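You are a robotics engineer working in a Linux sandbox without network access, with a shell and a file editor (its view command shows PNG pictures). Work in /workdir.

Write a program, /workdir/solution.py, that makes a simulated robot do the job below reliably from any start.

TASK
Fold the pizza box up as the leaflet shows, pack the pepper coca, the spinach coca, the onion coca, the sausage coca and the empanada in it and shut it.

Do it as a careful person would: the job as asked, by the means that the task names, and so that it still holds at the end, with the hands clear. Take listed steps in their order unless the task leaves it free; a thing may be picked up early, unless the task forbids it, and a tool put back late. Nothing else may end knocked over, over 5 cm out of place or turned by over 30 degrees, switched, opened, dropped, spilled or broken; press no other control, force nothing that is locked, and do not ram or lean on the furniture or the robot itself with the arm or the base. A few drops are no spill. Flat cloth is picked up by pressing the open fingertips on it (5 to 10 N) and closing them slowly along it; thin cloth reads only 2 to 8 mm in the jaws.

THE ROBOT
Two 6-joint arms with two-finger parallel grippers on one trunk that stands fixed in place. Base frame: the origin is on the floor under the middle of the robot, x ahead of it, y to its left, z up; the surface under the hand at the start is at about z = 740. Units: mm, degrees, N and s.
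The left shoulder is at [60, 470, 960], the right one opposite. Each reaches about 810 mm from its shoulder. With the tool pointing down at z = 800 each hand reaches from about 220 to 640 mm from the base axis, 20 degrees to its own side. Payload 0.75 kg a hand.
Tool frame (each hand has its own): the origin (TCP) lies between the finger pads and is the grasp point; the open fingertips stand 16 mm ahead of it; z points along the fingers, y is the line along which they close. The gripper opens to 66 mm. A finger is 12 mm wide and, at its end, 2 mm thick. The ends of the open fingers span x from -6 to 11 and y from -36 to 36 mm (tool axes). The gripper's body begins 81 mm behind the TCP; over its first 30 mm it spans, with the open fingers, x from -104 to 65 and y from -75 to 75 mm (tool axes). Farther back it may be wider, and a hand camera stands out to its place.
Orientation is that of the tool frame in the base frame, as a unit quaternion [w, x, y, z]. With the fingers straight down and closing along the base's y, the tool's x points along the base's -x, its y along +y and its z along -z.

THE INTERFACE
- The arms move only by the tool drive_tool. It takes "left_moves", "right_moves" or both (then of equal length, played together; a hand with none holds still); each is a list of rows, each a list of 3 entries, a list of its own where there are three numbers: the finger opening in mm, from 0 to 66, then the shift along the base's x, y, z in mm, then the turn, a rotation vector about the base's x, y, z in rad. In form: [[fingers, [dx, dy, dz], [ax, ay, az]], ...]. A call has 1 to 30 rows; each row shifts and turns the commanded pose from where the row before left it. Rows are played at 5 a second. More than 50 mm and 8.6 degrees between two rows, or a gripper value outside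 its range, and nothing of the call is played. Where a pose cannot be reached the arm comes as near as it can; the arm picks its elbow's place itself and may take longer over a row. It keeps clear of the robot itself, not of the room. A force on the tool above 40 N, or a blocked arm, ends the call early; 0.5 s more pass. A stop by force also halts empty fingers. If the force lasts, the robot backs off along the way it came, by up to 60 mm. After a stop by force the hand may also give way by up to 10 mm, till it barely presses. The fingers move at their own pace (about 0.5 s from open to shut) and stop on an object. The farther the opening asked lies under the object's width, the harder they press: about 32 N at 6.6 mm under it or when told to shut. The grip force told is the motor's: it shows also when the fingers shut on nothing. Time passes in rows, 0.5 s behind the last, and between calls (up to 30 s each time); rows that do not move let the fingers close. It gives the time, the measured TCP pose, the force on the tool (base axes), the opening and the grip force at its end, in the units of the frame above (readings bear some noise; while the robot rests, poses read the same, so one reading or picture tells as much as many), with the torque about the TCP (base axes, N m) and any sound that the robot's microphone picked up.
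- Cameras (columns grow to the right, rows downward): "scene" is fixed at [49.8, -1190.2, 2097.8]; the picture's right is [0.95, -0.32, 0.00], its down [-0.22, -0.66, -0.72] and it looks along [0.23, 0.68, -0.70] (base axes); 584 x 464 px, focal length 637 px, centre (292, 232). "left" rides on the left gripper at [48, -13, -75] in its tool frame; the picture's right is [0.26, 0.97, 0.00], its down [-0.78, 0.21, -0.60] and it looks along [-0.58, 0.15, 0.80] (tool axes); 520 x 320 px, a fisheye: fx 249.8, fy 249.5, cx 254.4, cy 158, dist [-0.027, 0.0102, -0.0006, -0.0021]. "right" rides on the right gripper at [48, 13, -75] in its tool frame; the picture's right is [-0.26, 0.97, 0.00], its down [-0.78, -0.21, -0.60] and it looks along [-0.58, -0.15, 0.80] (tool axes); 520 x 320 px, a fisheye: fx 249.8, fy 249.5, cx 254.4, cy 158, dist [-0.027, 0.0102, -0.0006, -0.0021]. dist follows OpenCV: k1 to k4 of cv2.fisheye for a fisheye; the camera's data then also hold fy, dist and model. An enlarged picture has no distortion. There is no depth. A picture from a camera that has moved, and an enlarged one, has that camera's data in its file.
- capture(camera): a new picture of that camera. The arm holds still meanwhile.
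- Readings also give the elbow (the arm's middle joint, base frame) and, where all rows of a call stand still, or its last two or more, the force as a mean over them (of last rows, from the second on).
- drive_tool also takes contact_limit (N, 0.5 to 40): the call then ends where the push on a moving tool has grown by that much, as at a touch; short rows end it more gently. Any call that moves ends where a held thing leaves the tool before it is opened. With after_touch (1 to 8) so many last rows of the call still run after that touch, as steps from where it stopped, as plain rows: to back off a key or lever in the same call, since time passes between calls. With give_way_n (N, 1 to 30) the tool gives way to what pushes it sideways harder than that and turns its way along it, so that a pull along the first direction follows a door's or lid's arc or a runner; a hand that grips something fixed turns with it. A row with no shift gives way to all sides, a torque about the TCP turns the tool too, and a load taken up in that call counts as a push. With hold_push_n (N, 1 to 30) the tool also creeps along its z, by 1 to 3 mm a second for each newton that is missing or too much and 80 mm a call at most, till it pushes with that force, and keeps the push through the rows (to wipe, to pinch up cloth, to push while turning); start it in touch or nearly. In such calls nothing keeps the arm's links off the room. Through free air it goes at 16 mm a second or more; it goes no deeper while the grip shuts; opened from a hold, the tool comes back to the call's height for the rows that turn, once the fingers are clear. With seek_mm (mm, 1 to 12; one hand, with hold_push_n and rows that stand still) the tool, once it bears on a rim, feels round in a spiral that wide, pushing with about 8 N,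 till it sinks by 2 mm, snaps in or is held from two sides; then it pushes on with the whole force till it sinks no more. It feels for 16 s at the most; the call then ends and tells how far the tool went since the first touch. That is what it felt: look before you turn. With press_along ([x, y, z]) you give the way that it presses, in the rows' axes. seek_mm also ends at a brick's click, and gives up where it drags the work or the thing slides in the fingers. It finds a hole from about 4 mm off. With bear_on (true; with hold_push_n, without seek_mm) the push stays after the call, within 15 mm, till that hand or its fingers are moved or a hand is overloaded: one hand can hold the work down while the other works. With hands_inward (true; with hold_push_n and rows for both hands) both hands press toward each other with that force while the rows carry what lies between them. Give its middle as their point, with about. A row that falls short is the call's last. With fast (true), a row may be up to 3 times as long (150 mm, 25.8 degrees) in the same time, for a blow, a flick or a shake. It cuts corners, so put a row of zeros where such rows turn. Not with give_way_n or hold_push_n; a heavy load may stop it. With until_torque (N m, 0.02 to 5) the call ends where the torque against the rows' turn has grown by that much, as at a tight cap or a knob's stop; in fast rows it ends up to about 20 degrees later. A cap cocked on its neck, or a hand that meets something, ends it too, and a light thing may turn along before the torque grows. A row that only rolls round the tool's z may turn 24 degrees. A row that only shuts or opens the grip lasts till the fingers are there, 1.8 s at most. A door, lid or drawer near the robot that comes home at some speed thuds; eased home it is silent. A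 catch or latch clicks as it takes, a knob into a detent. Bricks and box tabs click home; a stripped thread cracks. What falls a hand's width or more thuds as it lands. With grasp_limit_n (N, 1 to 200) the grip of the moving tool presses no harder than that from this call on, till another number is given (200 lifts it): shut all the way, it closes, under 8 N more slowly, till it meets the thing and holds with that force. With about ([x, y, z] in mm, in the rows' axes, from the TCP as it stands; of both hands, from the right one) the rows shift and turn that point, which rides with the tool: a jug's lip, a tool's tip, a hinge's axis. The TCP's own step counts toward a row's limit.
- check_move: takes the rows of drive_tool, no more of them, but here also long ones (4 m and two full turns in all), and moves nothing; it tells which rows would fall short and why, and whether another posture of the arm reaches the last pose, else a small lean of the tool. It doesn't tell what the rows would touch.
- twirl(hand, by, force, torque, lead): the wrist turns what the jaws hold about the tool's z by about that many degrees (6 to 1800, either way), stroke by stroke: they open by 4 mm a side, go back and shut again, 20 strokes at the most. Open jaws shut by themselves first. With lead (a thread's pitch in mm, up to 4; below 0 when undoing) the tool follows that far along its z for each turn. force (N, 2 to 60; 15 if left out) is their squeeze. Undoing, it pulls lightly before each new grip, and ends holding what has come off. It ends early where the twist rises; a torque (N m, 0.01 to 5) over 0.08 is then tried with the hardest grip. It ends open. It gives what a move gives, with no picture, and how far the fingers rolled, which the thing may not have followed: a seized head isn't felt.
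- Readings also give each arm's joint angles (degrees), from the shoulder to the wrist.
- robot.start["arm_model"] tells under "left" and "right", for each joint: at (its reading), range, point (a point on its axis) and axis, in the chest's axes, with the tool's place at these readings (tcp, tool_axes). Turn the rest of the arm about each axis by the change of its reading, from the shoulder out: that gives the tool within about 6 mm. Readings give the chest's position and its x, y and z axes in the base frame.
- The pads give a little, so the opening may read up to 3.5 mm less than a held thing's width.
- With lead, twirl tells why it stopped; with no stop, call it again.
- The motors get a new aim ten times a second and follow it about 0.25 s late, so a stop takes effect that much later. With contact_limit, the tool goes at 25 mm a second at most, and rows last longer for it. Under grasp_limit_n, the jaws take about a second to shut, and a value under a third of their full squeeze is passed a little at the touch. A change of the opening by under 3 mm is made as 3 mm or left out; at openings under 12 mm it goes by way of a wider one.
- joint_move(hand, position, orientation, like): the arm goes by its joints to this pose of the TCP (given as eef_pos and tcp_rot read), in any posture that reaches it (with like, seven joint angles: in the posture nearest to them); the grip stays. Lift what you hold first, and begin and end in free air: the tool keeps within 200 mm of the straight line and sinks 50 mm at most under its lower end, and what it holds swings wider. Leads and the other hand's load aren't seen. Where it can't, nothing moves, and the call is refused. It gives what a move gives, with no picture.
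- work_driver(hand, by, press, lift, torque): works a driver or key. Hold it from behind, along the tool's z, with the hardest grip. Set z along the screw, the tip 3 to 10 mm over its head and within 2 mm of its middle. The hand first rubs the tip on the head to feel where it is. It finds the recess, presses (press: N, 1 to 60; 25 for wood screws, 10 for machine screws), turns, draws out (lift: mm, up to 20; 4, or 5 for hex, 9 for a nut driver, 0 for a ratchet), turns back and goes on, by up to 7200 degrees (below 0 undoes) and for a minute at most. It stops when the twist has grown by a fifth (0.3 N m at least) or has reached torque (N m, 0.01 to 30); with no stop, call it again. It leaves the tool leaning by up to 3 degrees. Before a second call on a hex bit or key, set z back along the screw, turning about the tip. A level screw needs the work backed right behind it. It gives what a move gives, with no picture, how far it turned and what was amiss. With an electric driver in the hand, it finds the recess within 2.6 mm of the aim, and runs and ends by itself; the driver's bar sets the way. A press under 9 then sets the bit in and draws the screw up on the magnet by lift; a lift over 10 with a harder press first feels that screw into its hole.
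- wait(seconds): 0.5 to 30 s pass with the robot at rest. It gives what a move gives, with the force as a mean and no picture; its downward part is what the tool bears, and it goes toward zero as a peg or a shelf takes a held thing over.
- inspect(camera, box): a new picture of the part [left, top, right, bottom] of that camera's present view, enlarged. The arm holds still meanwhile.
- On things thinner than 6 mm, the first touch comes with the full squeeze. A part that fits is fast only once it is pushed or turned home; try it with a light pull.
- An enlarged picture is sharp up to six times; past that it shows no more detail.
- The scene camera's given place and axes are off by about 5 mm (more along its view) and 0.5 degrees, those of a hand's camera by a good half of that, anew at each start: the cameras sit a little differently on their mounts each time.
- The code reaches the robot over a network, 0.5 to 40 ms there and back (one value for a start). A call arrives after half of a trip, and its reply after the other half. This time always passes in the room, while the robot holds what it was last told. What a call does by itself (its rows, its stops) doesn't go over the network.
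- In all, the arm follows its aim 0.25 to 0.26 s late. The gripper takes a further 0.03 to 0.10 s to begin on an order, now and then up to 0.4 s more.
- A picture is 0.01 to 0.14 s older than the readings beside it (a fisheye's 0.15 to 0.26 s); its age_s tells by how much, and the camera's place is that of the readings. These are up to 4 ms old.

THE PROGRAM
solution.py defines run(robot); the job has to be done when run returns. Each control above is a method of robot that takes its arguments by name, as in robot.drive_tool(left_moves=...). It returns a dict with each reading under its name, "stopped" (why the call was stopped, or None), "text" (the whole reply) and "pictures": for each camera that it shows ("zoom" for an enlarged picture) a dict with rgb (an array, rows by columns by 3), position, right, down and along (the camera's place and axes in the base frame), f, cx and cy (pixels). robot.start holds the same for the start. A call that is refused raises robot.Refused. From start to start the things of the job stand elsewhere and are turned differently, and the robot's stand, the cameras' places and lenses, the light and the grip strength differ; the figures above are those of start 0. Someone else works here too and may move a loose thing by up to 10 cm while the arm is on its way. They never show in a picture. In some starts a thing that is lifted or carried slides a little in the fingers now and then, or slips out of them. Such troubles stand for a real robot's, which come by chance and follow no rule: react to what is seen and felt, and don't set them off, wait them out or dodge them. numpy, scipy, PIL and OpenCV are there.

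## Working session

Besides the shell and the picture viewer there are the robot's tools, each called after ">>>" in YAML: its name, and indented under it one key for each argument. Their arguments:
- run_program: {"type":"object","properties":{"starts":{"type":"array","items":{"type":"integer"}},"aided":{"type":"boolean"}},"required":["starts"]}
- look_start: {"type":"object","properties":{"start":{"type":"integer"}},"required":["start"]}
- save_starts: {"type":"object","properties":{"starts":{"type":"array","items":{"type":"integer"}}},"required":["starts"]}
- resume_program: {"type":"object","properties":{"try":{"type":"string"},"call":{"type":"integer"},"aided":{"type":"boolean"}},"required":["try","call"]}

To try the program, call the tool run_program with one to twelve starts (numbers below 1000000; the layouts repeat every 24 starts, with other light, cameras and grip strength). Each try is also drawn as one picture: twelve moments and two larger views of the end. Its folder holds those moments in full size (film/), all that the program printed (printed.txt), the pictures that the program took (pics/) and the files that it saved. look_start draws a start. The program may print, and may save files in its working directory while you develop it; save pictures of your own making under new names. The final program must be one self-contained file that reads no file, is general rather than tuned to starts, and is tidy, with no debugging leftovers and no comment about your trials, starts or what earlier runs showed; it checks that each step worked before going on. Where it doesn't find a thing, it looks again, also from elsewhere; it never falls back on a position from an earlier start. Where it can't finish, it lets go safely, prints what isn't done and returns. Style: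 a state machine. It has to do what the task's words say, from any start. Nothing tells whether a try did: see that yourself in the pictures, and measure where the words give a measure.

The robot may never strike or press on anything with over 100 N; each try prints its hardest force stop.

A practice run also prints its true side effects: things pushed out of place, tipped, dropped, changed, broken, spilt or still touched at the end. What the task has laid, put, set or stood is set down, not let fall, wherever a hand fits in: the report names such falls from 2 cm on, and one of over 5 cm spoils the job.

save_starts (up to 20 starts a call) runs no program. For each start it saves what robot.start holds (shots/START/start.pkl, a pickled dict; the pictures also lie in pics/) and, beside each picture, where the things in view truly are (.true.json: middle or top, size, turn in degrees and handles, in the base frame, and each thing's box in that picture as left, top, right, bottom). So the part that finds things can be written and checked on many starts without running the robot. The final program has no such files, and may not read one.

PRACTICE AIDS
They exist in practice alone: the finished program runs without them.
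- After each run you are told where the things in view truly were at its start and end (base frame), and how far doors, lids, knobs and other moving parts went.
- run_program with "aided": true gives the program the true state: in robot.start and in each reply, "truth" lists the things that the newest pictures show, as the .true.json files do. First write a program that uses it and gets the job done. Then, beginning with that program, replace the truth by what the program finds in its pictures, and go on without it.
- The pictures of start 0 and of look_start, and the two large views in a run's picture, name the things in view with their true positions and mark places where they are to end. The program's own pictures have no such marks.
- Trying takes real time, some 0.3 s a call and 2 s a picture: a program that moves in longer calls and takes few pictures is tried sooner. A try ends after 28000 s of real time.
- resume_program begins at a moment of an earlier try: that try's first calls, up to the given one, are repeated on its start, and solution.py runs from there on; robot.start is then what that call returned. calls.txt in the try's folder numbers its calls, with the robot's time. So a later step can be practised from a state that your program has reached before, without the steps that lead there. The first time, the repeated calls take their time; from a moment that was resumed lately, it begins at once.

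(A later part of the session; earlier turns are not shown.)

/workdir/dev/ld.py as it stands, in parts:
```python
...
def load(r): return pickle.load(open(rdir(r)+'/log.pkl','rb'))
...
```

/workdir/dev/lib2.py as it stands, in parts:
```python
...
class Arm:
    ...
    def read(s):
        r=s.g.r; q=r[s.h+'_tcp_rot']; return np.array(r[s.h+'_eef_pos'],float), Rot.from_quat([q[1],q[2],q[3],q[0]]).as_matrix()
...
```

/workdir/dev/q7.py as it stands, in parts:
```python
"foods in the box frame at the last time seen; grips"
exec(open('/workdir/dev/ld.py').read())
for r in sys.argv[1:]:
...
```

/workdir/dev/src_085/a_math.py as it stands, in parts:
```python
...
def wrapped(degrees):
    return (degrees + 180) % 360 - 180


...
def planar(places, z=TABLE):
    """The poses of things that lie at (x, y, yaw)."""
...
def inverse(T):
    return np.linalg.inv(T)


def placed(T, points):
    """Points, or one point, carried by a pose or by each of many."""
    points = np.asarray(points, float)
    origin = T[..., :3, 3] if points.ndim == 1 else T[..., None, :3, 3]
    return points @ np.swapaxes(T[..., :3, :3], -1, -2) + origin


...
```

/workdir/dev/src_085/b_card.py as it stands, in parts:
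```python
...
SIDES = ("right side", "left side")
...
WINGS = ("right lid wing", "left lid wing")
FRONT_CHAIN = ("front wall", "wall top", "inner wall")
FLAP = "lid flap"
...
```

```bash
cd /workdir && cat > dev/q8.py <<'E'
exec(open('/workdir/dev/ld.py').read())
L,K=load(sys.argv[1]); a,b=int(sys.argv[2]),int(sys.argv[3]); prev={}
for l in L:
    if not a<=l['n']<=b: continue
    bx=l['truth'][0]; out=[]
    for n,t in l['foods'].items():
        p=placed(inverse(planar(bx[:3])),t['centre']); s=f"{n[:3]}{p.round().astype(int)} y{wrapped(2*(t['yaw']-bx[2]))/2:.0f} t{t['tilt']} z{t['foot_top_z']} {t['size']}"
        if s!=prev.get(n): out.append(s); prev[n]=s
    if out: print(l['n'],l['where'][:30],' | '.join(out).replace('  ',' '))
E
python3 dev/q8.py 085_start9 640 790; ls runs/085_start9; tail -30 runs/085_start9/printed.txt | cut -c1-300 | grep -v '^ *$'; tail -25 runs/085_start9/say.txt
```

```text
640 call:1174<aim_at_food pep[-154 -395  20] y17 t0 z[750.0, 770.0] [56.0, 46.0, 20.0] | spi[-122 -474  20] y16 t0 z[750.0, 770.0] [56.0, 46.0, 20.0] | oni[ -89 -552  20] y26 t0 z[750.0, 770.0] [56.0, 46.0, 20.0] | sau[-75 489 20] y55 t0 z[750.0, 770.0] [56.0, 46.0, 20.0] | emp[ -6 439 20] y57 t0 z[750.0, 770.0] [56.0, 46.0, 20.0]
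644 call:1174<take pep[-154 -394  20] y18 t0 z[750.0, 770.0] [56.0, 46.0, 20.0]
646 call:1174<carry pep[-154 -395  65] y18 t0 z[794.0, 815.0] [56.0, 46.0, 20.0]
647 call:1174<bring_over<carry pep[ 0 -30 87] y-89 t1 z[817.0, 838.0] [56.0, 46.0, 20.0]
649 call:1174<bring_over<lower pep[ -1 -29 87] y-89 t1 z[816.0, 837.0] [56.0, 46.0, 20.0]
650 call:1174<lower pep[ 1 -30 47] y-89 t1 z[777.0, 797.0] [56.0, 46.0, 20.0]
651 call:1174<lower pep[ 2 -31 19] y-90 t1 z[748.0, 769.0] [56.0, 46.0, 20.0]
652 call:1174<let_go pep[ 2 -31 13] y-90 t0 z[743.0, 763.0] [56.0, 46.0, 20.0]
663 call:1174<take spi[-121 -475  20] y18 t0 z[750.0, 770.0] [56.0, 46.0, 20.0]
665 call:1174<carry spi[-122 -475  66] y18 t0 z[796.0, 816.0] [56.0, 46.0, 20.0]
666 call:1174<bring_over<carry spi[ 23 -115  85] y34 t2 z[814.0, 836.0] [56.0, 46.0, 20.0]
667 call:1174<bring_over<carry spi[ 53 -35 82] y1 t2 z[811.0, 833.0] [56.0, 46.0, 20.0]
669 call:1174<bring_over<carry spi[ 55 -31 160] y0 t1 z[889.0, 910.0] [56.0, 46.0, 20.0]
671 call:1174<bring_over<lower spi[ 55 -30 94] y1 t0 z[824.0, 844.0] [56.0, 46.0, 20.0]
672 call:1174<lower spi[ 57 -30 41] y0 t1 z[771.0, 792.0] [56.0, 46.0, 20.0]
673 call:1174<lower pep[ 2 -31 12] y-90 t1 z[742.0, 762.0] [56.0, 46.0, 20.0] | spi[ 53 -30 22] y0 t20 z[743.0, 781.0] [56.0, 46.0, 20.0]
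674 call:1174<let_go pep[ 2 -31 13] y-90 t0 z[743.0, 763.0] [56.0, 46.0, 20.0] | spi[ 53 -30 23] y0 t22 z[743.0, 782.0] [56.0, 46.0, 20.0]
686 call:1174<take oni[ -89 -551  20] y25 t0 z[750.0, 770.0] [56.0, 46.0, 20.0]
688 call:1174<carry oni[ -90 -552  63] y25 t0 z[793.0, 814.0] [56.0, 46.0, 20.0]
689 call:1174<bring_over<carry oni[ -64 -127  83] y36 t2 z[812.0, 835.0] [56.0, 46.0, 20.0]
690 call:1174<bring_over<carry oni[-59 -38 80] y1 t3 z[808.0, 831.0] [56.0, 46.0, 20.0]
692 call:1174<bring_over<lower oni[-59 -32 82] y1 t1 z[812.0, 833.0] [56.0, 46.0, 20.0]
693 call:1174<lower oni[-57 -31 43] y0 t0 z[773.0, 794.0] [56.0, 46.0, 20.0]
694 call:1174<lower oni[-58 -33 16] y1 t1 z[745.0, 766.0] [56.0, 46.0, 20.0]
695 call:1174<let_go oni[-58 -33 13] y1 t0 z[743.0, 763.0] [56.0, 46.0, 20.0]
708 call:1174<take sau[-74 489 20] y55 t0 z[750.0, 770.0] [56.0, 46.0, 20.0]
710 call:1174<carry sau[-74 489 67] y54 t0 z[797.0, 817.0] [56.0, 46.0, 20.0]
711 call:1174<bring_over<carry sau[ 6 149 159] y-55 t2 z[888.0, 910.0] [56.0, 46.0, 20.0]
712 call:1174<bring_over<carry sau[33 38 76] y-89 t1 z[805.0, 826.0] [56.0, 46.0, 20.0]
714 call:1174<bring_over<lower sau[32 35 87] y-90 t1 z[817.0, 838.0] [56.0, 46.0, 20.0]
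715 call:1174<lower sau[33 33 47] y-89 t0 z[777.0, 797.0] [56.0, 46.0, 20.0]
716 call:1174<lower sau[32 33 21] y-90 t1 z[750.0, 771.0] [56.0, 46.0, 20.0]
717 call:1174<let_go sau[32 34 13] y-90 t0 z[743.0, 763.0] [56.0, 46.0, 20.0]
728 call:1174<take emp[ -4 437 20] y57 t0 z[750.0, 770.0] [56.0, 46.0, 20.0]
730 call:1174<carry emp[ -4 437 66] y57 t0 z[796.0, 816.0] [56.0, 46.0, 20.0]
731 call:1174<bring_over<carry emp[-27 107 158] y-65 t2 z[887.0, 909.0] [56.0, 46.0, 20.0]
732 call:1174<bring_over<carry emp[-32 39 72] y-90 t1 z[802.0, 823.0] [56.0, 46.0, 20.0]
733 picture:1264<look<carry emp[-31 40 72] y-90 t1 z[801.0, 822.0] [56.0, 46.0, 20.0]
734 call:1174<bring_over<lower emp[-36 39 87] y-90 t1 z[816.0, 837.0] [56.0, 46.0, 20.0]
735 call:1174<lower emp[-32 39 46] y-90 t0 z[776.0, 797.0] [56.0, 46.0, 20.0]
736 call:1174<lower emp[-32 40 19] y-89 t1 z[748.0, 769.0] [56.0, 46.0, 20.0]
737 call:1174<let_go emp[-32 40 13] y-89 t0 z[743.0, 763.0] [56.0, 46.0, 20.0]
755 call:1174<take spi[ 53 -30 23] y0 t21 z[743.0, 782.0] [56.0, 46.0, 20.0]
758 call:1174<hover<take pep[ 2 -30 13] y-90 t0 z[743.0, 763.0] [56.0, 46.0, 20.0] | spi[ 53 -29 23] y0 t21 z[743.0, 782.0] [56.0, 46.0, 20.0] | oni[-58 -32 13] y1 t0 z[743.0, 763.0] [56.0, 46.0, 20.0] | sau[32 35 13] y-90 t0 z[743.0, 763.0] [56.0, 46.0, 20.0] | emp[-32 41 13] y-89 t0 z[743.0, 763.0] [56.0, 46.0, 20.0]
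759 call:1174<hover<take spi[ 53 -30 23] y0 t21 z[743.0, 782.0] [56.0, 46.0, 20.0]
765 call:1174 spi[ 54 -30 23] y0 t21 z[743.0, 782.0] [56.0, 46.0, 20.0] | sau[32 34 13] y-90 t0 z[743.0, 763.0] [56.0, 46.0, 20.0] | emp[-32 41 13] y-90 t0 z[743.0, 763.0] [56.0, 46.0, 20.0]
767 call:1174 oni[-58 -33 13] y1 t0 z[743.0, 763.0] [56.0, 46.0, 20.0] | sau[33 34 13] y-90 t0 z[743.0, 763.0] [56.0, 46.0, 20.0] | emp[-32 41 13] y-89 t0 z[743.0, 763.0] [56.0, 46.0, 20.0]
770 call:1174 spi[ 53 -30 23] y0 t21 z[743.0, 782.0] [56.0, 46.0, 20.0] | oni[-59 -32 13] y1 t0 z[743.0, 763.0] [56.0, 46.0, 20.0] | sau[32 34 13] y-90 t0 z[743.0, 763.0] [56.0, 46.0, 20.0] | emp[-32 41 13] y-90 t0 z[743.0, 763.0] [56.0, 46.0, 20.0]
771 call:1174 oni[-58 -32 13] y1 t0 z[743.0, 763.0] [56.0, 46.0, 20.0]
772 call:1174 pep[ 1 -31 13] y-90 t0 z[743.0, 763.0] [56.0, 46.0, 20.0] | oni[-59 -33 13] y1 t0 z[743.0, 763.0] [56.0, 46.0, 20.0] | emp[-33 40 13] y-89 t0 z[743.0, 763.0] [56.0, 46.0, 20.0]
773 call:1174 pep[ 1 -30 13] y89 t0 z[743.0, 763.0] [56.0, 46.0, 20.0] | spi[ 52 -30 23] y-1 t21 z[743.0, 782.0] [56.0, 46.0, 20.0] | oni[-59 -31 13] y0 t0 z[743.0, 763.0] [56.0, 46.0, 20.0] | sau[33 34 13] y89 t0 z[743.0, 763.0] [56.0, 46.0, 20.0] | emp[-31 42 13] y-90 t0 z[743.0, 763.0] [56.0, 46.0, 20.0]
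774 call:1174 pep[ 2 -30 13] y-90 t0 z[743.0, 763.0] [56.0, 46.0, 20.0] | spi[ 53 -29 23] y0 t21 z[743.0, 782.0] [56.0, 46.0, 20.0] | oni[-58 -32 13] y1 t0 z[743.0, 763.0] [56.0, 46.0, 20.0] | sau[32 35 13] y-90 t0 z[743.0, 763.0] [56.0, 46.0, 20.0] | emp[-32 41 13] y-89 t0 z[743.0, 763.0] [56.0, 46.0, 20.0]
775 call:1174 pep[ 1 -30 13] y-90 t0 z[743.0, 763.0] [56.0, 46.0, 20.0] | spi[ 53 -30 22] y0 t21 z[743.0, 782.0] [56.0, 46.0, 20.0] | oni[-59 -32 13] y1 t0 z[743.0, 763.0] [56.0, 46.0, 20.0] | sau[32 34 13] y-90 t0 z[743.0, 763.0] [56.0, 46.0, 20.0] | emp[-32 41 13] y-90 t0 z[743.0, 763.0] [56.0, 46.0, 20.0]
777 call:1174 oni[-57 -31  6] y0 t5 z[733.0, 759.0] [56.0, 46.0, 20.0]
778 call:1174<wait pep[ 8 -30 13] y-88 t0 z[743.0, 763.0] [56.0, 46.0, 20.0] | spi[ 58 -29 23] y2 t22 z[743.0, 783.0] [56.0, 46.0, 20.0] | oni[-44 -30  7] y2 t5 z[734.0, 759.0] [56.0, 46.0, 20.0] | sau[33 35 13] y-90 t0 z[743.0, 763.0] [56.0, 46.0, 20.0]
779 call:1174<lift_off<lift_off oni[-44 -30  8] y2 t4 z[736.0, 760.0] [56.0, 46.0, 20.0]
calls.txt
film
film.png
log.pkl
marks.pkl
pics
printed.txt
say.txt
solution.py
485 fold_wings>fold_wings 441 140 165 IW=96~2(100)
505 fold_wings>fold_wings 442 141 165 LW=104
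505 fold_wings>fold_flap 442 141 165 
516 STOP call:1174  row 2 (right):  at 41 N (the read
531 recover>fold_flap 443 145 165 IW=96~3(100)
553 fold_flap>fold_flap 448 150 165 LF=12
572 fold_flap>fold_flap 447 151 165 LF=54
572 fold_flap>raise_lid 447 151 165 
592 raise_lid>raise_lid 447 156 166 BW=23
592 raise_lid>pack 447 156 166 
592 pack>find_foods 447 156 166 
626 find_foods>pack 447 156 166 
637 pack>pack 339 64 180 IW=96~3(100)
656 pack>pack 338 63 180 IW=96~3(100)
668 NOFIT 668 look:2332<carry
678 pack>pack 337 64 180 IW=96~3(100)
699 pack>pack 338 64 180 IW=96~3(100)
721 pack>pack 337 61 181 IW=96~3(100)
741 pack>pack 338 61 181 IW=96~3(100)
741 pack>check_tray 338 61 181 IW=96~3(100)
744 check_tray>shut 338 61 181 IW=96~3(100)
783 shut>shut 337 67 180 BW=88 L=93 LF=85 RBE=90 LBE=90
783 shut>finish 337 67 180 
784 finish>None 337 67 180 IW=96~3(99)
784 end 21:59 real 3678s cpu 164s sim 1986s
```

```bash
cd /workdir && cat dev/refit.py dev/ld.py dev/q4.py; for s in 17 23 2; do grep -n "fold_front\|fold_ears>fold_front" runs/085_start$s/say.txt | head -5; done; python3 dev/tr.py 085_start23 285 310 FW,WT,IW,RS,LS | cut -c1-200
```

```text
"refit logged looks with the present code: python3 dev/refit.py run n n n"
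exec(open('/workdir/dev/ld.py').read())
ims=[]; want=list(map(int,sys.argv[2:])); done=set()
for k,p in pictures(sys.argv[1]):
    if k['n'] in want and k['n'] not in done:
        done.add(k['n']); tr=tracker_at(k['x0'],k['P0']); tr.guesses=k['g0']; A=k['truth'][1]; fits=[]
        run0=BoxFit.run
        def run(s): run0(s); fits.append(f"{s.matched}/{s.expected}")
        BoxFit.run=run; ok=tr.fit_box(p); BoxFit.run=run0; ims.append(overlay(p,tr,1))
        print(k['n'],ok,fits,len(tr.guesses),k['where'][-14:],wrapped(tr.place-k['truth'][0][:3]),' '.join(f"{short(n)}={v:.0f}~{tr.doubts[n]:.0f}({A.get(n,0):.0f})" for n,v in tr.angles.items() if n in('back wall','lid',FLAP) or abs(v-A.get(n,0))>3 and 'ear' not in n))
mont(ims,2)
import pickle,glob,json,sys,time
exec(''.join(open(f).read() for f in sorted(glob.glob('/workdir/src/*.py'))))
np.set_printoptions(precision=1,suppress=True,linewidth=200)
def rdir(r): return f'/workdir/runs/{r}' if glob.glob(f'/workdir/runs/{r}') else sorted(glob.glob(f'/workdir/runs/{r}*'))[-1] if not r.startswith('/') else r
def load(r): return pickle.load(open(rdir(r)+'/log.pkl','rb'))
def fake_rig(reply):
    class R: start=reply
    return Rig(R)
def short(n): return ''.join(w[0] for w in n.split()).upper().replace('LW','W') if n!='lid' else 'L'
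def picfiles(r): return sorted(glob.glob(rdir(r)+'/pics/*.png'))
def picdata(f):
    d=json.load(open(f[:-4]+'.json')); d=d.get('camera',d) if isinstance(d.get('camera'),dict) else d; d['rgb']=cv2.imread(f)[...,::-1].copy(); return d
def pictures(r):
    "all looks of a run as (record, Picture); also the pictures that were not fitted, by file"
    L,K=load(r); rig=fake_rig(pickle.load(open('/workdir/shots/0/start.pkl','rb'))); out=[]
    F=[(f,np.array(json.load(open(f[:-4]+'.json'))['position'])) for f in picfiles(r)]
    for k in K:
        arm=rig.arms[k['arm']=='right']; pos=(arm.linkage.pose(k['joints'])@k['mount'])[:3,3]
        c=[f for f,p in F if length(p-pos)<.06 and k['arm'] in f[-10:]]
        if not c: continue
        f=min(c,key=lambda f:abs(int(f.split('/')[-1].split('_')[0])-k['n']*1.2)); p=Picture(picdata(f),arm); p.joints,p.mount=k['joints'],k['mount']; p.clear=np.unpackbits(k['clear']).reshape(p.clear.shape); p.file=f; out.append((k,p))
    return out
def overlay(p,tr,scale=1):
    im=p.rgb[...,::-1].copy(); im[p.clear==0]//=2; cam=inverse(planar(tr.place))@tr.camera(p); im=cv2.resize(im,None,fx=scale,fy=scale,interpolation=cv2.INTER_CUBIC)
    pts,ac,ix=SOLID.edges(tr.angles,cam[:3,3],p.pixel); px=p.project(placed(inverse(cam),pts)); e,f=p.find_edges(unit(pts-cam[:3,3])@cam[:3,:3],ac@cam[:3,:3],2)
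    for q,ok,s in zip(px,f&(abs(e)<1.1),p.shows(px)):
        if s: cv2.circle(im,tuple(np.rint(((q+.5)*scale-.5)*16).astype(int)),12,(0,255,0) if ok else (0,0,255),-1,cv2.LINE_AA,4)
    return im
def tracker_at(x,P=None):
    t=Tracker(); t.x=x.copy()
    if P is not None: t.P=P.copy()
    return t
def mont(ims,cols,f='/workdir/view/m.png'):
    ims=list(ims); ims+=[ims[0]*0]*(-len(ims)%cols); cv2.imwrite(f,np.vstack([np.hstack(ims[i:i+cols]) for i in range(0,len(ims),cols)]))
def captures(r,first=0):
    "(log entry, Picture, camera, rig) for each capture of a run"
    L,K=load(r); rig=fake_rig(pickle.load(open('/workdir/shots/0/start.pkl','rb'))); F=[f for f in picfiles(r) if not f.split('/')[-1].startswith('000')]
    C=[l for l in L if l['what']=='capture']; F=F[-len(C):]; i=0; foods={}
    for l in L:
        if 'left_eef_pos' in l['r']: rig.reply=l['r']
        if l['what']!='capture': continue
        f=F[i]; i+=1
        if l['n']<first: continue
        rig.tracker.x=l['x'].copy(); arm=rig.arms['right' in f[-10:]]; p=Picture(picdata(f),arm); p.file=f; cam=rig.tracker.camera(p)
        p.hide(cam,hand_parts(arm.pose,arm.width)[:2]); yield l,p,cam,rig
exec(open('/workdir/dev/ld.py').read())
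ims=[]; want=list(map(int,sys.argv[2:]))
for k,p in pictures(sys.argv[1]):
    if k['n'] in want:
        tr=tracker_at(k['x']); ims.append(overlay(p,tr,1)); A=k['truth'][1]
        print(k['n'],k['ok'],k['where'],' '.join(f"{short(n)}={v:.0f}~{s:.0f}({A.get(n,0):.0f})" for (n,v),s in zip(tr.angles.items(),k['sd'][39:]) if abs(v-A.get(n,0))>2 or s>2))
mont(ims,2)
21:327 fold_ears>fold_front 400 38 149 
22:369 fold_front>fold_front 400 34 148 FW=52 WT=36~2(38) IW=68~2(70) RFE=86~2(89) LS=94(92) LFE=86~2(90)
23:400 fold_front>fold_front 402 33 148 IW=70~2 RFE=86~2(89) LS=91 LFE=86~2(89)
24:433 fold_front>fold_front 402 36 148 RFE=86~2(89) LFE=86~2(89)
25:466 fold_front>fold_front 400 37 148 FW=53 IW=69~2(71) RFE=86~2(90) LFE=86~2(89)
27:277 fold_ears>fold_front 360 59 157  err[-4  0  0]
28:320 fold_front>fold_front 358 57 157 FW=52 WT=36~2(38) IW=70~2 RFE=86~2(90) LS=93 LFE=86~2(90) err[-4  0  1]
29:351 fold_front>fold_front 363 56 155 IW=68~2(72) RFE=86~2(90) LFE=86~2(90) err[-5  1  0]
30:384 fold_front>fold_front 364 57 156 RFE=86~2(90) LFE=86~2(89)
31:417 fold_front>fold_front 361 58 157 IW=71~2 RFE=86~2(90) LFE=86~2(89)
22:285 fold_ears>fold_front 358 59 157  err[3 5 1]
24:328 fold_front>fold_front 355 60 157 FW=52 WT=37~2(38) IW=70~2 RFE=86~2(89) err[0 7 1]
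25:360 fold_front>fold_front 356 61 156 RFE=86~2(89) LFE=86~2(90) err[2 9 1]
26:391 fold_front>fold_front 355 60 155 RFE=86~2(89) LFE=86~2(90) err[2 9 1]
27:421 fold_front>fold_front 355 59 154 RFE=86~2(89) LFE=86~2(90) err[3 9 2]
286 call:1174 t839 box 364 60 157 IW=0 WT=1 FW=0 LS=91 |l [2 -186 33] miss[0 0 0] ff[0 0 0] F[6 -1 4] w60 G0
287 call:1174 t840 box 364 60 157 IW=0 WT=1 FW=0 LS=91 |l [0 -188 31] miss[0 0 0] ff[0 0 0] F[6 1 3] w60 G0
288 call:1174 t840 box 364 60 157 IW=0 WT=1 FW=0 LS=91 |l [0 -185 22] miss[0 0 -1] ff[0 0 0] F[3 1 2] w60 G0
289 call:1174 t842 box 362 56 157 /10 IW=0 WT=1 FW=0 LS=82 |r [-99 55 65] miss[-2 -6 10] ff[0 0 0] F[0 -1 -4] w2 G29
290 call:1174 t844 box 363 57 157 /10 IW=0 WT=1 FW=0 LS=81 |l [1 -159 20] miss[-1 -1 1] ff[0 0 0] F[-6 -1 -3] w60 G0
291 call:1174 t846 box 362 58 157 IW=2 WT=3 FW=6 LS=92 |r [-100 54 26] miss[0 -4 4] ff[0 0 -14] F[-3 -10 8] w2 G29
292 call:1174 t850 box 361 56 157 IW=1 WT=1 FW=31 LS=92
293 call:1174 t852 box 361 56 157 IW=1 WT=1 FW=31 LS=92
295 call:1174 t854 box 361 56 157 IW=1 WT=1 FW=31 LS=92
296 call:1174 t855 box 361 56 157 IW=1 WT=1 FW=31 LS=92 |l [1 -223 38] miss[0 0 0] ff[0 0 0] F[-1 1 2] w30 G0
297 call:1174 t856 box 361 56 157 IW=1 WT=1 FW=31 LS=92 |l [1 -222 37] miss[0 0 0] ff[0 0 0] F[-6 -1 -3] w30 G0
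298 call:1174 t863 box 360 55 157 IW=86 WT=68 FW=90 LS=92 RS=92
299 call:1174 t864 box 360 55 157 IW=95 WT=69 FW=89 LS=92 RS=92 |l [-2 -82 13] miss[2 2 -2] ff[0 0 -1] F[1 0 5] w22 G2
300 call:1174 t865 box 360 54 157 IW=111 WT=69 FW=90 LS=92 RS=92 |l [-3 -87 12] miss[3 6 -2] ff[0 0 0] F[-1 0 9] w8 G28
301 call:1174 t867 box 360 54 157 IW=111 WT=69 FW=90 LS=92 RS=92 |l [-2 -87 9] miss[2 5 1] ff[0 0 -9] F[-4 2 10] w9 G6
302 call:1174 t868 box 363 56 156 IW=109 WT=61 FW=90 LS=92 RS=92 |l [3 -87 18] miss[-3 -2 5] ff[0 0 0] F[-6 5 -8] w16 G2
303 call:1174 t874 box 363 55 156 IW=117 WT=63 FW=90 LS=92 RS=92 |l [3 -89 20] miss[-3 1 4] ff[0 0 0] F[-8 5 -8] w9 G8
304 call:1174 t876 box 363 56 156 IW=117 WT=63 FW=90 LS=92 RS=92 |l [3 -90 17] miss[-3 1 5] ff[0 0 -14] F[0 1 11] w9 G9
305 call:1174 t878 box 362 56 156 IW=116 WT=64 FW=90 LS=92 RS=92 |l [5 -90 12] miss[-5 1 10] ff[0 0 -24] F[-9 5 6] w8 G30
306 call:1174 t881 box 362 56 156 IW=116 WT=64 FW=90 LS=92 RS=92 |l [6 -90 12] miss[-6 1 9] ff[0 0 -9] F[-2 4 -4] w9 G6
307 call:1174 t882 box 362 56 156 IW=112 WT=59 FW=90 LS=92 RS=92 |l [6 -87 17] miss[-6 -1 6] ff[0 0 0] F[-1 3 -6] w16 G2
308 call:1174 t883 box 362 55 156 IW=119 WT=61 FW=90 LS=92 RS=92 |l [6 -89 18] miss[-6 1 5] ff[0 0 0] F[1 1 -1] w8 G30
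309 call:1174 t885 box 363 56 155 IW=118 WT=61 FW=90 LS=92 RS=92 |l [4 -90 17] miss[-4 1 4] ff[0 0 -14] F[1 1 14] w8 G29
310 call:1174 t887 box 363 56 155 IW=117 WT=62 FW=90 LS=92 RS=92 |l [4 -90 16] miss[-4 1 5] ff[0 0 -24] F[-8 4 12] w8 G29
```

```bash
cd /workdir && cat > dev/q9.py <<'E'
"sides through the first Front"
exec(open('/workdir/dev/ld.py').read())
for d in sorted(glob.glob('/workdir/runs/0[78]*')):
    try: L,K=load(d)
    except Exception as e: continue
    idx=[i for i,l in enumerate(L) if l['truth'][1].get('inner wall',0)>40 and 'inner wall' in l['truth'][2]]
    if not idx or idx[0]<12: continue
    i=idx[0]; out=[]; prev=None
    for l in L[max(i-22,0):i+3]:
        A,fr=l['truth'][1],l['truth'][2]
        s=tuple(round(A.get(n,0),1) for n in SIDES)
        if prev is None or abs(np.subtract(s,prev)).max()>0.15: out.append(f"{l['n']-L[i]['n']}:{s[0]}/{s[1]}"); prev=s
    A=L[i+1]['truth'][1]
    print(d[-11:],' '.join(out),'WT',A['wall top'],'IW',A['inner wall'])
E
python3 dev/q9.py
```

```text
Traceback (most recent call last):
  File "/workdir/dev/q9.py", line 6, in <module>
    idx=[i for i,l in enumerate(L) if l['truth'][1].get('inner wall',0)>40 and 'inner wall' in l['truth'][2]]
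                                      ~^^^^^^^^^
TypeError: tuple indices must be integers or slices, not str
```

```bash
cd /workdir && python3 dev/refit.py 085_start6 209 539 554 && cp view/m.png view/m1.png; python3 dev/refit.py 085_start10 492 504; cp view/m.png view/m2.png; grep NOFIT runs/085_start{2,6,10,22,23}/say.txt | tr '\n' ';' | sed 's/runs\/085_start//g;s/\/say.txt//g'
```

```text
209 False ['50/132'] 0 273<sight<take [2.7 1.7 0.4] BW=0~1(-0) L=0~1(0) LF=-0~1(0) RS=96~2(91)
539 False ['17/26'] 0 ook:1273<sight [ 4.9 -0.4  0.4] BW=1~1(0) L=-0~1(0) LF=58~1(59)
554 False ['20/27'] 0 ook:1273<sight [4.5 1.  0.5] BW=0~1(0) L=-0~1(-0) LF=58~1(59)
492 False ['25/32'] 0 ook:1273<sight [ 1.  -2.8  0.1] BW=0~1(0) L=-0~1(0) LF=57~1(58)
504 False ['21/30'] 0 ook:1273<sight [ 1.  -2.6  0.1] WT=85~2(81) IW=102~2(98) BW=1~1(0) L=0~1(-0) LF=57~1(58)
2:214 NOFIT 214 look:1273<sight<take;2:324 NOFIT 324 look:1273<inspect<perform;6:209 NOFIT 209 look:1273<sight<take;6:539 NOFIT 539 look:1273<sight;6:554 NOFIT 554 look:1273<sight;6:614 NOFIT 614 look:2332<carry;6:658 NOFIT 658 look:2332<carry;10:492 NOFIT 492 look:1273<sight;10:504 NOFIT 504 look:1273<sight;10:579 NOFIT 579 look:2332<carry;22:109 NOFIT 109 look:1273<sight;22:118 NOFIT 118 look:1273<sight;22:127 NOFIT 127 look:1273<sight;22:136 NOFIT 136 look:1273<sight;22:146 NOFIT 146 look:1273<sight;23:171 NOFIT 171 look:1273<sight;23:180 NOFIT 180 look:1273<sight;23:189 NOFIT 189 look:1273<sight;
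```

```bash
cd /workdir && sed -i "s/    try: L,K=load(d)/    try: L,K=load(d); L[0]['truth'][1].get('a')/" dev/q9.py && python3 dev/q9.py; python3 dev/refit.py 085_start22 109 118; cp view/m.png view/m3.png;  python3 dev/refit.py 085_start23 171; python3 - <<'E'
import cv2,numpy as np
a=[cv2.imread(f'/workdir/view/{n}.png') for n in ('m1','m3','m')]
cv2.imwrite('/workdir/view/m.png',np.vstack([a[0][:320],np.hstack([a[1][:320,:520],a[2][:320,:520]])]))
E
```

```text
082_start14 -22:88.1/88.1 -9:76.4/88.1 -7:91.1/88.1 -6:91.9/88.1 0:91.7/87.8 WT 60.8 IW 91.1
/084_start0 -22:87.8/89.6 -14:88.1/89.6 -9:79.3/89.6 -7:90.6/89.6 0:91.0/90.6 WT 97.6 IW 59.6
084_start12 -22:83.8/87.7 -13:84.2/87.5 -4:84.2/87.7 -3:84.2/91.8 0:87.9/91.7 1:88.3/91.5 WT 69.6 IW 110.4
084_start14 -22:86.0/92.0 -9:86.0/84.8 -7:86.0/90.4 -6:86.0/90.1 0:90.4/90.0 WT 97.1 IW 60.6
084_start16 -22:88.0/87.3 -14:88.2/87.3 -13:88.5/87.3 -8:78.7/87.3 -6:90.8/87.3 -5:91.9/87.3 0:91.7/87.8 2:91.7/88.3 WT 70.5 IW 92.8
084_start18 -22:90.3/87.9 -15:90.3/88.3 -9:90.3/78.0 -8:90.3/77.8 -7:90.3/91.4 -6:90.3/92.0 0:87.7/91.7 2:88.3/91.7 WT 70.0 IW 91.7
084_start21 -22:91.0/91.0 -15:91.6/91.0 -9:81.5/91.0 -7:91.0/91.0 0:91.1/90.3 WT 97.3 IW 60.3
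/084_start5 -22:90.2/87.6 -8:79.5/87.6 -6:90.7/87.6 -5:91.9/87.6 0:91.6/87.9 2:91.7/88.3 WT 73.3 IW 90.3
/084_start8 -22:90.9/88.5 -14:90.6/88.5 -10:90.8/88.5 -8:80.7/88.5 -6:91.2/88.5 -5:92.0/88.5 0:91.7/87.8 WT 66.0 IW 95.9
085_start10 -22:91.9/91.8 -9:83.7/91.8 -7:91.0/91.8 -6:90.7/91.8 0:90.7/91.1 WT 97.3 IW 60.2
085_start13 -22:91.9/91.9 -14:91.9/91.7 -13:91.9/91.5 -8:91.9/81.1 -7:91.9/80.5 -6:91.9/92.0 0:91.6/91.7 WT 69.3 IW 92.9
085_start15 -22:83.8/86.8 -21:83.8/85.3 -14:83.8/84.8 -13:83.8/84.6 -8:83.8/75.7 -6:83.8/91.8 -5:83.8/92.0 0:87.7/91.7 2:88.3/91.7 WT 70.2 IW 94.6
085_start17 -22:91.9/91.9 -8:91.9/82.5 -6:91.9/91.8 -5:91.9/92.0 0:91.6/91.7 WT 72.9 IW 91.6
/085_start2 -22:91.8/92.0 -12:91.8/91.8 -8:91.8/81.3 -6:91.8/91.8 -5:91.8/92.0 0:91.0/91.7 WT 70.5 IW 93.7
085_start23 -22:92.0/91.5 -15:92.0/91.3 -14:92.0/91.1 -9:92.0/81.5 -7:92.0/91.8 -6:92.0/92.0 0:91.7/91.7 WT 68.8 IW 94.8
/085_start6 -22:91.9/91.8 -8:83.9/91.8 -6:90.6/91.8 -5:90.3/91.8 0:90.3/91.2 WT 97.3 IW 60.1
/085_start7 -22:91.6/91.9 -9:91.6/81.8 -8:91.6/81.6 -7:91.6/92.0 0:91.5/91.7 WT 73.0 IW 91.7
/085_start9 -22:91.9/83.6 -8:84.3/83.7 -6:91.2/83.7 -5:90.9/83.7 0:91.4/91.5 2:91.1/91.5 WT 97.7 IW 59.5
109 False ['82/210'] 0 ook:1273<sight [-2.6  0.   0.8] BW=0~1(0) L=-0~1(-0) LF=-0~1(0)
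118 False ['78/205'] 0 ook:1273<sight [-3.2  1.5  0.7] BW=-0~1(0) L=-0~1(-0) LF=-0~2(0)
171 False ['30/45'] 0 ook:1273<sight [-4.6 -0.2 -0.3] BW=0~1(-0) L=0~1(0) LF=-0~1(0)
```

View /workdir/view/m.png

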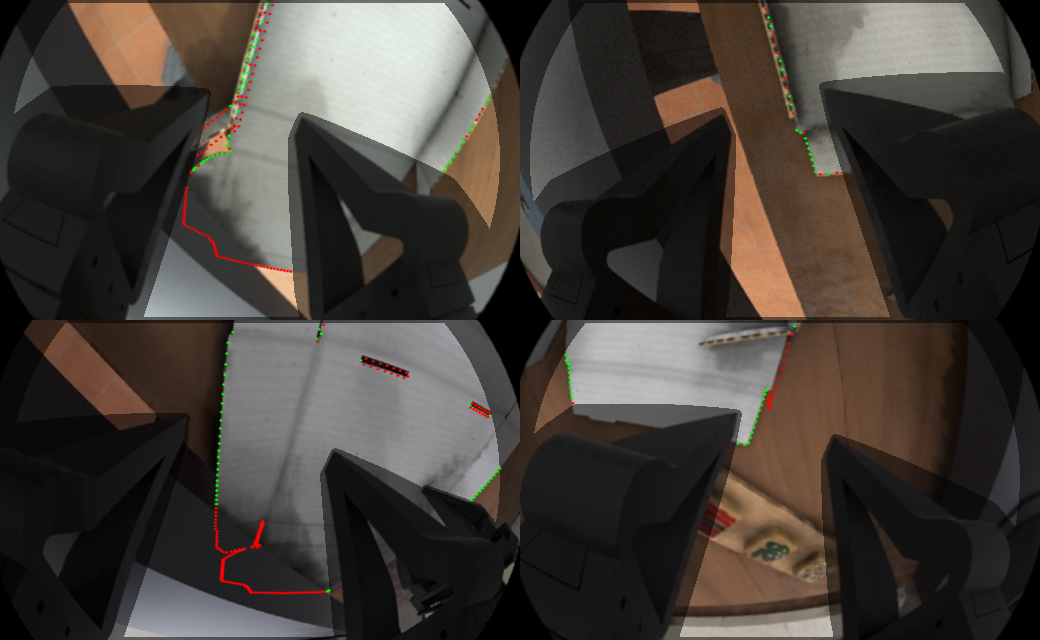

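```bash
cd /workdir && cat src/e_room.py; cut -c1-120 runs/085_start22/say.txt; python3 dev/tr.py 085_start22 160 200 RS,LS | cut -c1-170
```

```text
# ---------------------------------------------------------------- seeing the room

class Chart:
    """A square grid laid over the table, on which pictures are drawn as if from above."""

    def __init__(self, corner, size, cell):
        self.corner, self.cell = np.array(corner, float), cell
        self.shape = tuple(int(side / cell) for side in size)
        self.points = (self.corner + cell * grid(*map(range, self.shape))).reshape(self.shape + (2,))

    def index(self, points):
        cells = np.clip(np.rint((points[..., :2] - self.corner) / self.cell), 0, np.array(self.shape) - 1).astype(int)
        return cells[..., 0], cells[..., 1]

    def draw(self, picture, camera, z=TABLE):
        """The picture's colours on the level plane at z, and where it shows that plane."""
        points = placed(inverse(camera), np.dstack([self.points, np.full(self.shape, z)]))
        pixels = picture.project(points).astype(np.float32)
        seen = picture.shows(pixels) & (points[..., 2] > 0.2 * length(points))
        return cv2.remap(picture.rgb, pixels, None, cv2.INTER_LINEAR).astype(np.float32), seen

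    def mask(self, polygons, margin=0.0):
        image = np.zeros(self.shape, np.uint8)
        for polygon in polygons:
            corners = np.rint((polygon[:, 1::-1] - self.corner[::-1]) / self.cell * 16).astype(np.int32)
            cv2.fillPoly(image, [corners], 1, shift=4)
        return self.distance(image > 0) <= margin

    def distance(self, mask):
        return np.minimum(cv2.distanceTransform(np.uint8(~mask), cv2.DIST_L2, 5), 1e3) * self.cell

    def match(self, evidence, polygons, yaws, band):
        """The score and the (x, y, yaw) at which a shape best covers the evidence, with none in a band round it."""
        reach = self.cell * int(max(length(polygon).max() for polygon in polygons) / self.cell + band / self.cell + 1)
        stamp, found = Chart((-reach, -reach), (2 * reach + self.cell,) * 2, self.cell), []
        for yaw in yaws:
            distance = stamp.distance(stamp.mask([polygon @ turn(Z, yaw)[:2, :2].T for polygon in polygons]))
            inside, around = distance == 0, (distance > 0) & (distance <= band)
            kernel = np.float32(inside / inside.sum() - around / around.sum())
            score = cv2.filter2D(np.float32(evidence), -1, kernel, borderType=cv2.BORDER_CONSTANT)
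            found.append((score.max(), *self.points[np.unravel_index(score.argmax(), self.shape)], yaw))
        return max(found)[0], np.array(max(found)[1:])


TABLE_CHART = Chart((100, -850), (800, 1700), 4)


def redness(rgb):
    return np.log((rgb[..., 0] + 5) / (rgb[..., 2] + 5))


def whiteness(rgb, seen):
    """1 for white, -1 for brown, 0 for what is hidden or dark."""
    value = np.clip((0.38 - redness(rgb)) / 0.15, -1, 1)
    bright = rgb[..., 2] > 0.5 * np.percentile(rgb[..., 2][seen], 90)
    return value * seen * ((value < 0) | bright)


def find_blank(views):
    """Where the flat blank lies, roughly, from pictures and the poses of their cameras."""
    evidence = np.mean([whiteness(*TABLE_CHART.draw(*view)) for view in views], 0)
    return TABLE_CHART.match(evidence, [panel.outline for panel in PANELS.values()], range(0, 360, 4), 30)


class Room:
    """How high things stand on and round the table: the robot's stand, the leaflet and the boards."""
    BOARDS = ((265, 100), (180, 100))
    STAND_EDGE, STAND_TOP = 170, 833
    LEAFLET_SLOPE, LEAFLET_HEIGHT, LADEN_BOARD = 1.5, 275, 32
    FIRM_FROM = 280

    def __init__(self):
        self.boards = []
        self.leaflet = np.zeros(TABLE_CHART.shape, bool)
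        self.update()

    def chart(self, views, box):
        """Find the leaflet and the boards in pictures taken while the flat blank lies at this pose."""
        chart = TABLE_CHART
        blank = chart.mask([placed(box, np.pad(panel.outline, ((0, 0), (0, 1)))) for panel in PANELS.values()], 10)
        white = np.array([whiteness(*chart.draw(*view)) for view in views])
        ahead = (chart.points[..., 0] > 400) & ~blank
        solid = ahead & (white.max(0) > 0.5) & ((white < -0.5).sum(0) < 0.34 * (white > 0.5).sum(0))
        solid = cv2.morphologyEx(np.uint8(solid), cv2.MORPH_OPEN, np.ones((4, 4), np.uint8))
        self.leaflet = cv2.morphologyEx(solid, cv2.MORPH_CLOSE, np.ones((15, 15), np.uint8)) > 0
        self.find_boards(views, blank | self.leaflet)

    def find_boards(self, views, taken):
        chart, total, count = TABLE_CHART, 0, 0
        for view in views:
            rgb, seen = chart.draw(*view, TABLE + 10)
            wood = seen & (redness(rgb) > 0.4) & ~taken
            if wood.sum() > 500:
                yellow = np.log(rgb + 3) @ [-0.6, 1, -0.4]
                total, count = total + wood * np.clip((yellow - np.median(yellow[wood])) / 0.06 - 0.6, -1, 1), count + wood
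        evidence, self.boards = total / np.maximum(count, 1), []
        for side in (1, -1):
            half = np.where(side * chart.points[..., 1] > 0, evidence, -1)
            found = [(*chart.match(half, [rectangle(*size)[:, :2]], range(0, 180, 4), 16), size) for size in self.BOARDS]
            score, place, size = max(found, key=lambda match: match[0])
            if score > 0.5:
                self.boards.append((place, size))
        self.update()

    def update(self):
        chart = TABLE_CHART
        boards = chart.mask([placed(planar(place), rectangle(*size)) for place, size in self.boards])
        slope = np.minimum(chart.distance(~self.leaflet) * self.LEAFLET_SLOPE, self.LEAFLET_HEIGHT)
        heights = np.maximum(slope, boards * self.LADEN_BOARD)
        stand = chart.points[..., 0] <= self.STAND_EDGE
        heights[stand] = self.STAND_TOP - TABLE
        self.room_left = chart.distance(boards | self.leaflet)
        levels = np.arange(0, 300, 10)
        spans = np.array([chart.distance(heights > level) for level in levels], np.float32)
        above = np.maximum(levels[:, None] - levels - 5, 0)
        self.gaps = np.array([np.hypot(spans, rise[:, None, None]).min(0) for rise in above], np.float32)

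    def gap(self, points):
        """How far points are from the things in the room."""
        level = np.clip((points[..., 2] - TABLE) // 10, 0, len(self.gaps) - 1).astype(int)
        return self.gaps[(level, *TABLE_CHART.index(points))]

    def ease(self, paths):
        """How well the hand stays clear of the room along each path; below 0 it does not."""
        body, fingers = placed(paths, HAND_CORNERS), placed(paths, FINGER_CORNERS)
        return np.min([(self.gap(body).min(-1) - 8) / 6, (self.gap(fingers).min(-1) - 4) / 6,
                       (body[..., 2].min(-1) - TABLE - 12) / 6], axis=(0, -1))

    def card_gap(self, boxes, angles):
        """How far the box, at each of these poses, lies from the boards and the leaflet."""
        rim = np.unique(np.rint(card_points(angles)[:, :2] / 12) * 12, axis=0)
        rim = rim[(cKDTree(rim).query(rim, 5)[0][:, -1] > 13)]
        return self.room_left[TABLE_CHART.index(placed(boxes, np.pad(rim, ((0, 0), (0, 1)))))].min(-1)
0 layout 22
29 survey>fold_sides 343 -9 156 
33 SHORT call:1174 left  ould meet the robot's body; short by 5.0 mm and 1.0 degrees)
48 fold_sides>fold_sides 345 -9 155 RS=5(9)
63 STOP call:1174  row 2 (left):  at 40 N (the readi
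67 recover>fold_sides 344 -10 154 RS=18 err[-3  2  1]
85 fold_sides>fold_sides 325 16 148 LS=6 err[0 6 1]
98 STOP call:1174  row 2 (right):  at 40 N (the read
103 recover>fold_sides 314 24 142 LS=9
109 NOFIT 109 look:1273<sight
109 EXC the box is not where it was
113 recover>fold_sides 315 29 142 
118 NOFIT 118 look:1273<sight
118 EXC the box is not where it was
122 recover>fold_sides 317 33 141  err[-3  2  0]
127 NOFIT 127 look:1273<sight
127 EXC the box is not where it was
131 recover>fold_sides 319 35 141 
136 NOFIT 136 look:1273<sight
136 EXC the box is not where it was
140 recover>fold_sides 318 35 141 
146 NOFIT 146 look:1273<sight
146 EXC the box is not where it was
160 recover>fold_sides 321 38 141 
171 STOP call:1174<bend_over  row 5 (left):  at 40 N (the readi
185 recover>fold_sides 336 28 137 RS=21 RBE=-35~10(-1)
196 STOP call:1174<bend_over  row 4 (left):  at 40 N (the readi
210 recover>fold_sides 347 14 134 RS=23 RBE=-35~10(-1)
210 STUCK folding the right side did not work in 7 tries
211 give_up>None 347 14 134 
211 end 21:07 real 606s cpu 24s sim 397s
161 call:1174 t291 box 322 35 140 RS=18 LS=8 |r [-56 51 16] miss[0 0 0] ff[0 0 0] F[-1 0 2] w66 G0
162 call:1174 t292 box 322 35 140 RS=18 LS=8 |r [-52 46 6] miss[-3 0 -2] ff[0 0 -9] F[0 2 14] w66 G0
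163 call:1174 t294 box 322 35 140 RS=18 LS=8 |r [-53 46 6] miss[-2 0 -2] ff[0 0 -21] F[0 -1 23] w66 G0
164 call:1174 t300 box 322 35 140 RS=18 LS=8 |l [130 -58 71] miss[0 0 0] ff[0 0 0] F[-1 0 3] w60 G0
166 call:1174 t302 box 322 35 140 RS=18 LS=8 |l [127 -56 31] miss[0 0 0] ff[0 0 0] F[-2 0 2] w60 G0
167 call:1174 t303 box 322 35 140 RS=18 LS=8 |l [128 -56 29] miss[0 0 0] ff[0 0 0] F[3 0 1] w60 G0
168 call:1174 t305 box 322 35 140 RS=18 LS=8 |l [125 -59 6] miss[1 2 -2] ff[0 0 -9] F[0 0 17] w60 G0
169 call:1174 t306 box 322 35 140 RS=18 LS=8 |l [117 -60 8] miss[2 3 0] ff[-3 0 0] F[7 -2 2] w60 G2
170 call:1174 t310 box 328 31 139 /2 RS=40 LS=8 |l [98 -63 28] miss[-21 6 16] ff[-5 0 0] F[32 -7 -5] w64 G11
171 call:1174 t311 box 333 28 137 RS=35 LS=8 |l [92 -66 25] miss[5 1 2] ff[0 0 0] F[-4 -1 -3] w66 G0
172 call:1174 t312 box 333 28 137 RS=34 LS=8 |l [92 -66 25] miss[5 1 3] ff[0 0 0] F[-3 0 -3] w66 G0 |r [-61 49 8] miss[-4 1 0] ff[0 0 0] F[0 0 4] w66 G1
173 call:1174 t313 box 335 25 136 RS=20 LS=8 |r [-59 71 62] miss[0 0 0] ff[0 0 0] F[1 -7 -4] w66 G0
174 call:1174 t319 box 335 25 136 RS=20 LS=8
176 call:1174 t323 box 335 25 136 RS=20 LS=8
178 call:1174 t327 box 335 25 136 RS=20 LS=8
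180 call:1174 t331 box 335 25 136 RS=20 LS=8
182 call:1174 t334 box 335 25 136 RS=20 LS=8
184 call:1174 t338 box 335 25 136 RS=20
186 call:1174 t345 box 335 25 136 RS=20 LS=8 |r [-49 55 20] miss[0 0 0] ff[0 0 0] F[-1 -2 2] w66 G0
187 call:1174 t347 box 335 25 136 RS=20 LS=8 |r [-52 48 8] miss[1 2 -2] ff[0 0 -9] F[3 -6 17] w66 G1
188 call:1174 t348 box 335 23 137 RS=20 LS=8 |r [-54 49 7] miss[2 1 -2] ff[0 0 -18] F[6 -7 31] w66 G1
189 call:1174 t354 box 335 23 137 RS=20 LS=8 |l [128 -58 67] miss[0 0 0] ff[0 0 0] F[0 0 2] w60 G0
191 call:1174 t356 box 335 22 137 RS=20 LS=8 |l [127 -57 32] miss[0 0 0] ff[0 0 0] F[5 -2 3] w60 G0
192 call:1174 t357 box 335 22 137 RS=20 LS=8 |l [123 -56 9] miss[0 0 0] ff[0 0 0] F[2 0 2] w60 G0
193 call:1174 t358 box 335 22 137 RS=20 LS=8 |l [127 -57 8] miss[0 0 0] ff[0 0 0] F[-1 2 0] w60 G0
194 call:1174 t359 box 335 22 137 RS=19 LS=8 |l [117 -58 8] miss[1 1 0] ff[-3 0 0] F[8 -1 4] w60 G2
195 call:1174 t362 box 339 18 135 RS=47 LS=8 |l [95 -62 29] miss[-18 5 13] ff[-5 0 0] F[32 -5 0] w64 G12
196 call:1174 t364 box 341 15 134 RS=45 LS=8 |l [90 -63 29] miss[3 0 1] ff[0 0 0] F[-1 1 -3] w66 G0
197 call:1174 t364 box 342 14 134 RS=44 LS=8 |l [91 -63 29] miss[2 1 1] ff[0 0 0] F[-1 1 -3] w66 G0 |r [-61 51 8] miss[4 0 -1] ff[0 0 0] F[0 5 6] w65 G0
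198 call:1174 t366 box 346 11 133 RS=22 LS=8 |r [-91 51 53] miss[0 0 0] ff[0 0 0] F[0 -1 -4] w66 G0
199 call:1174 t371 box 346 11 133 RS=22 LS=8
```

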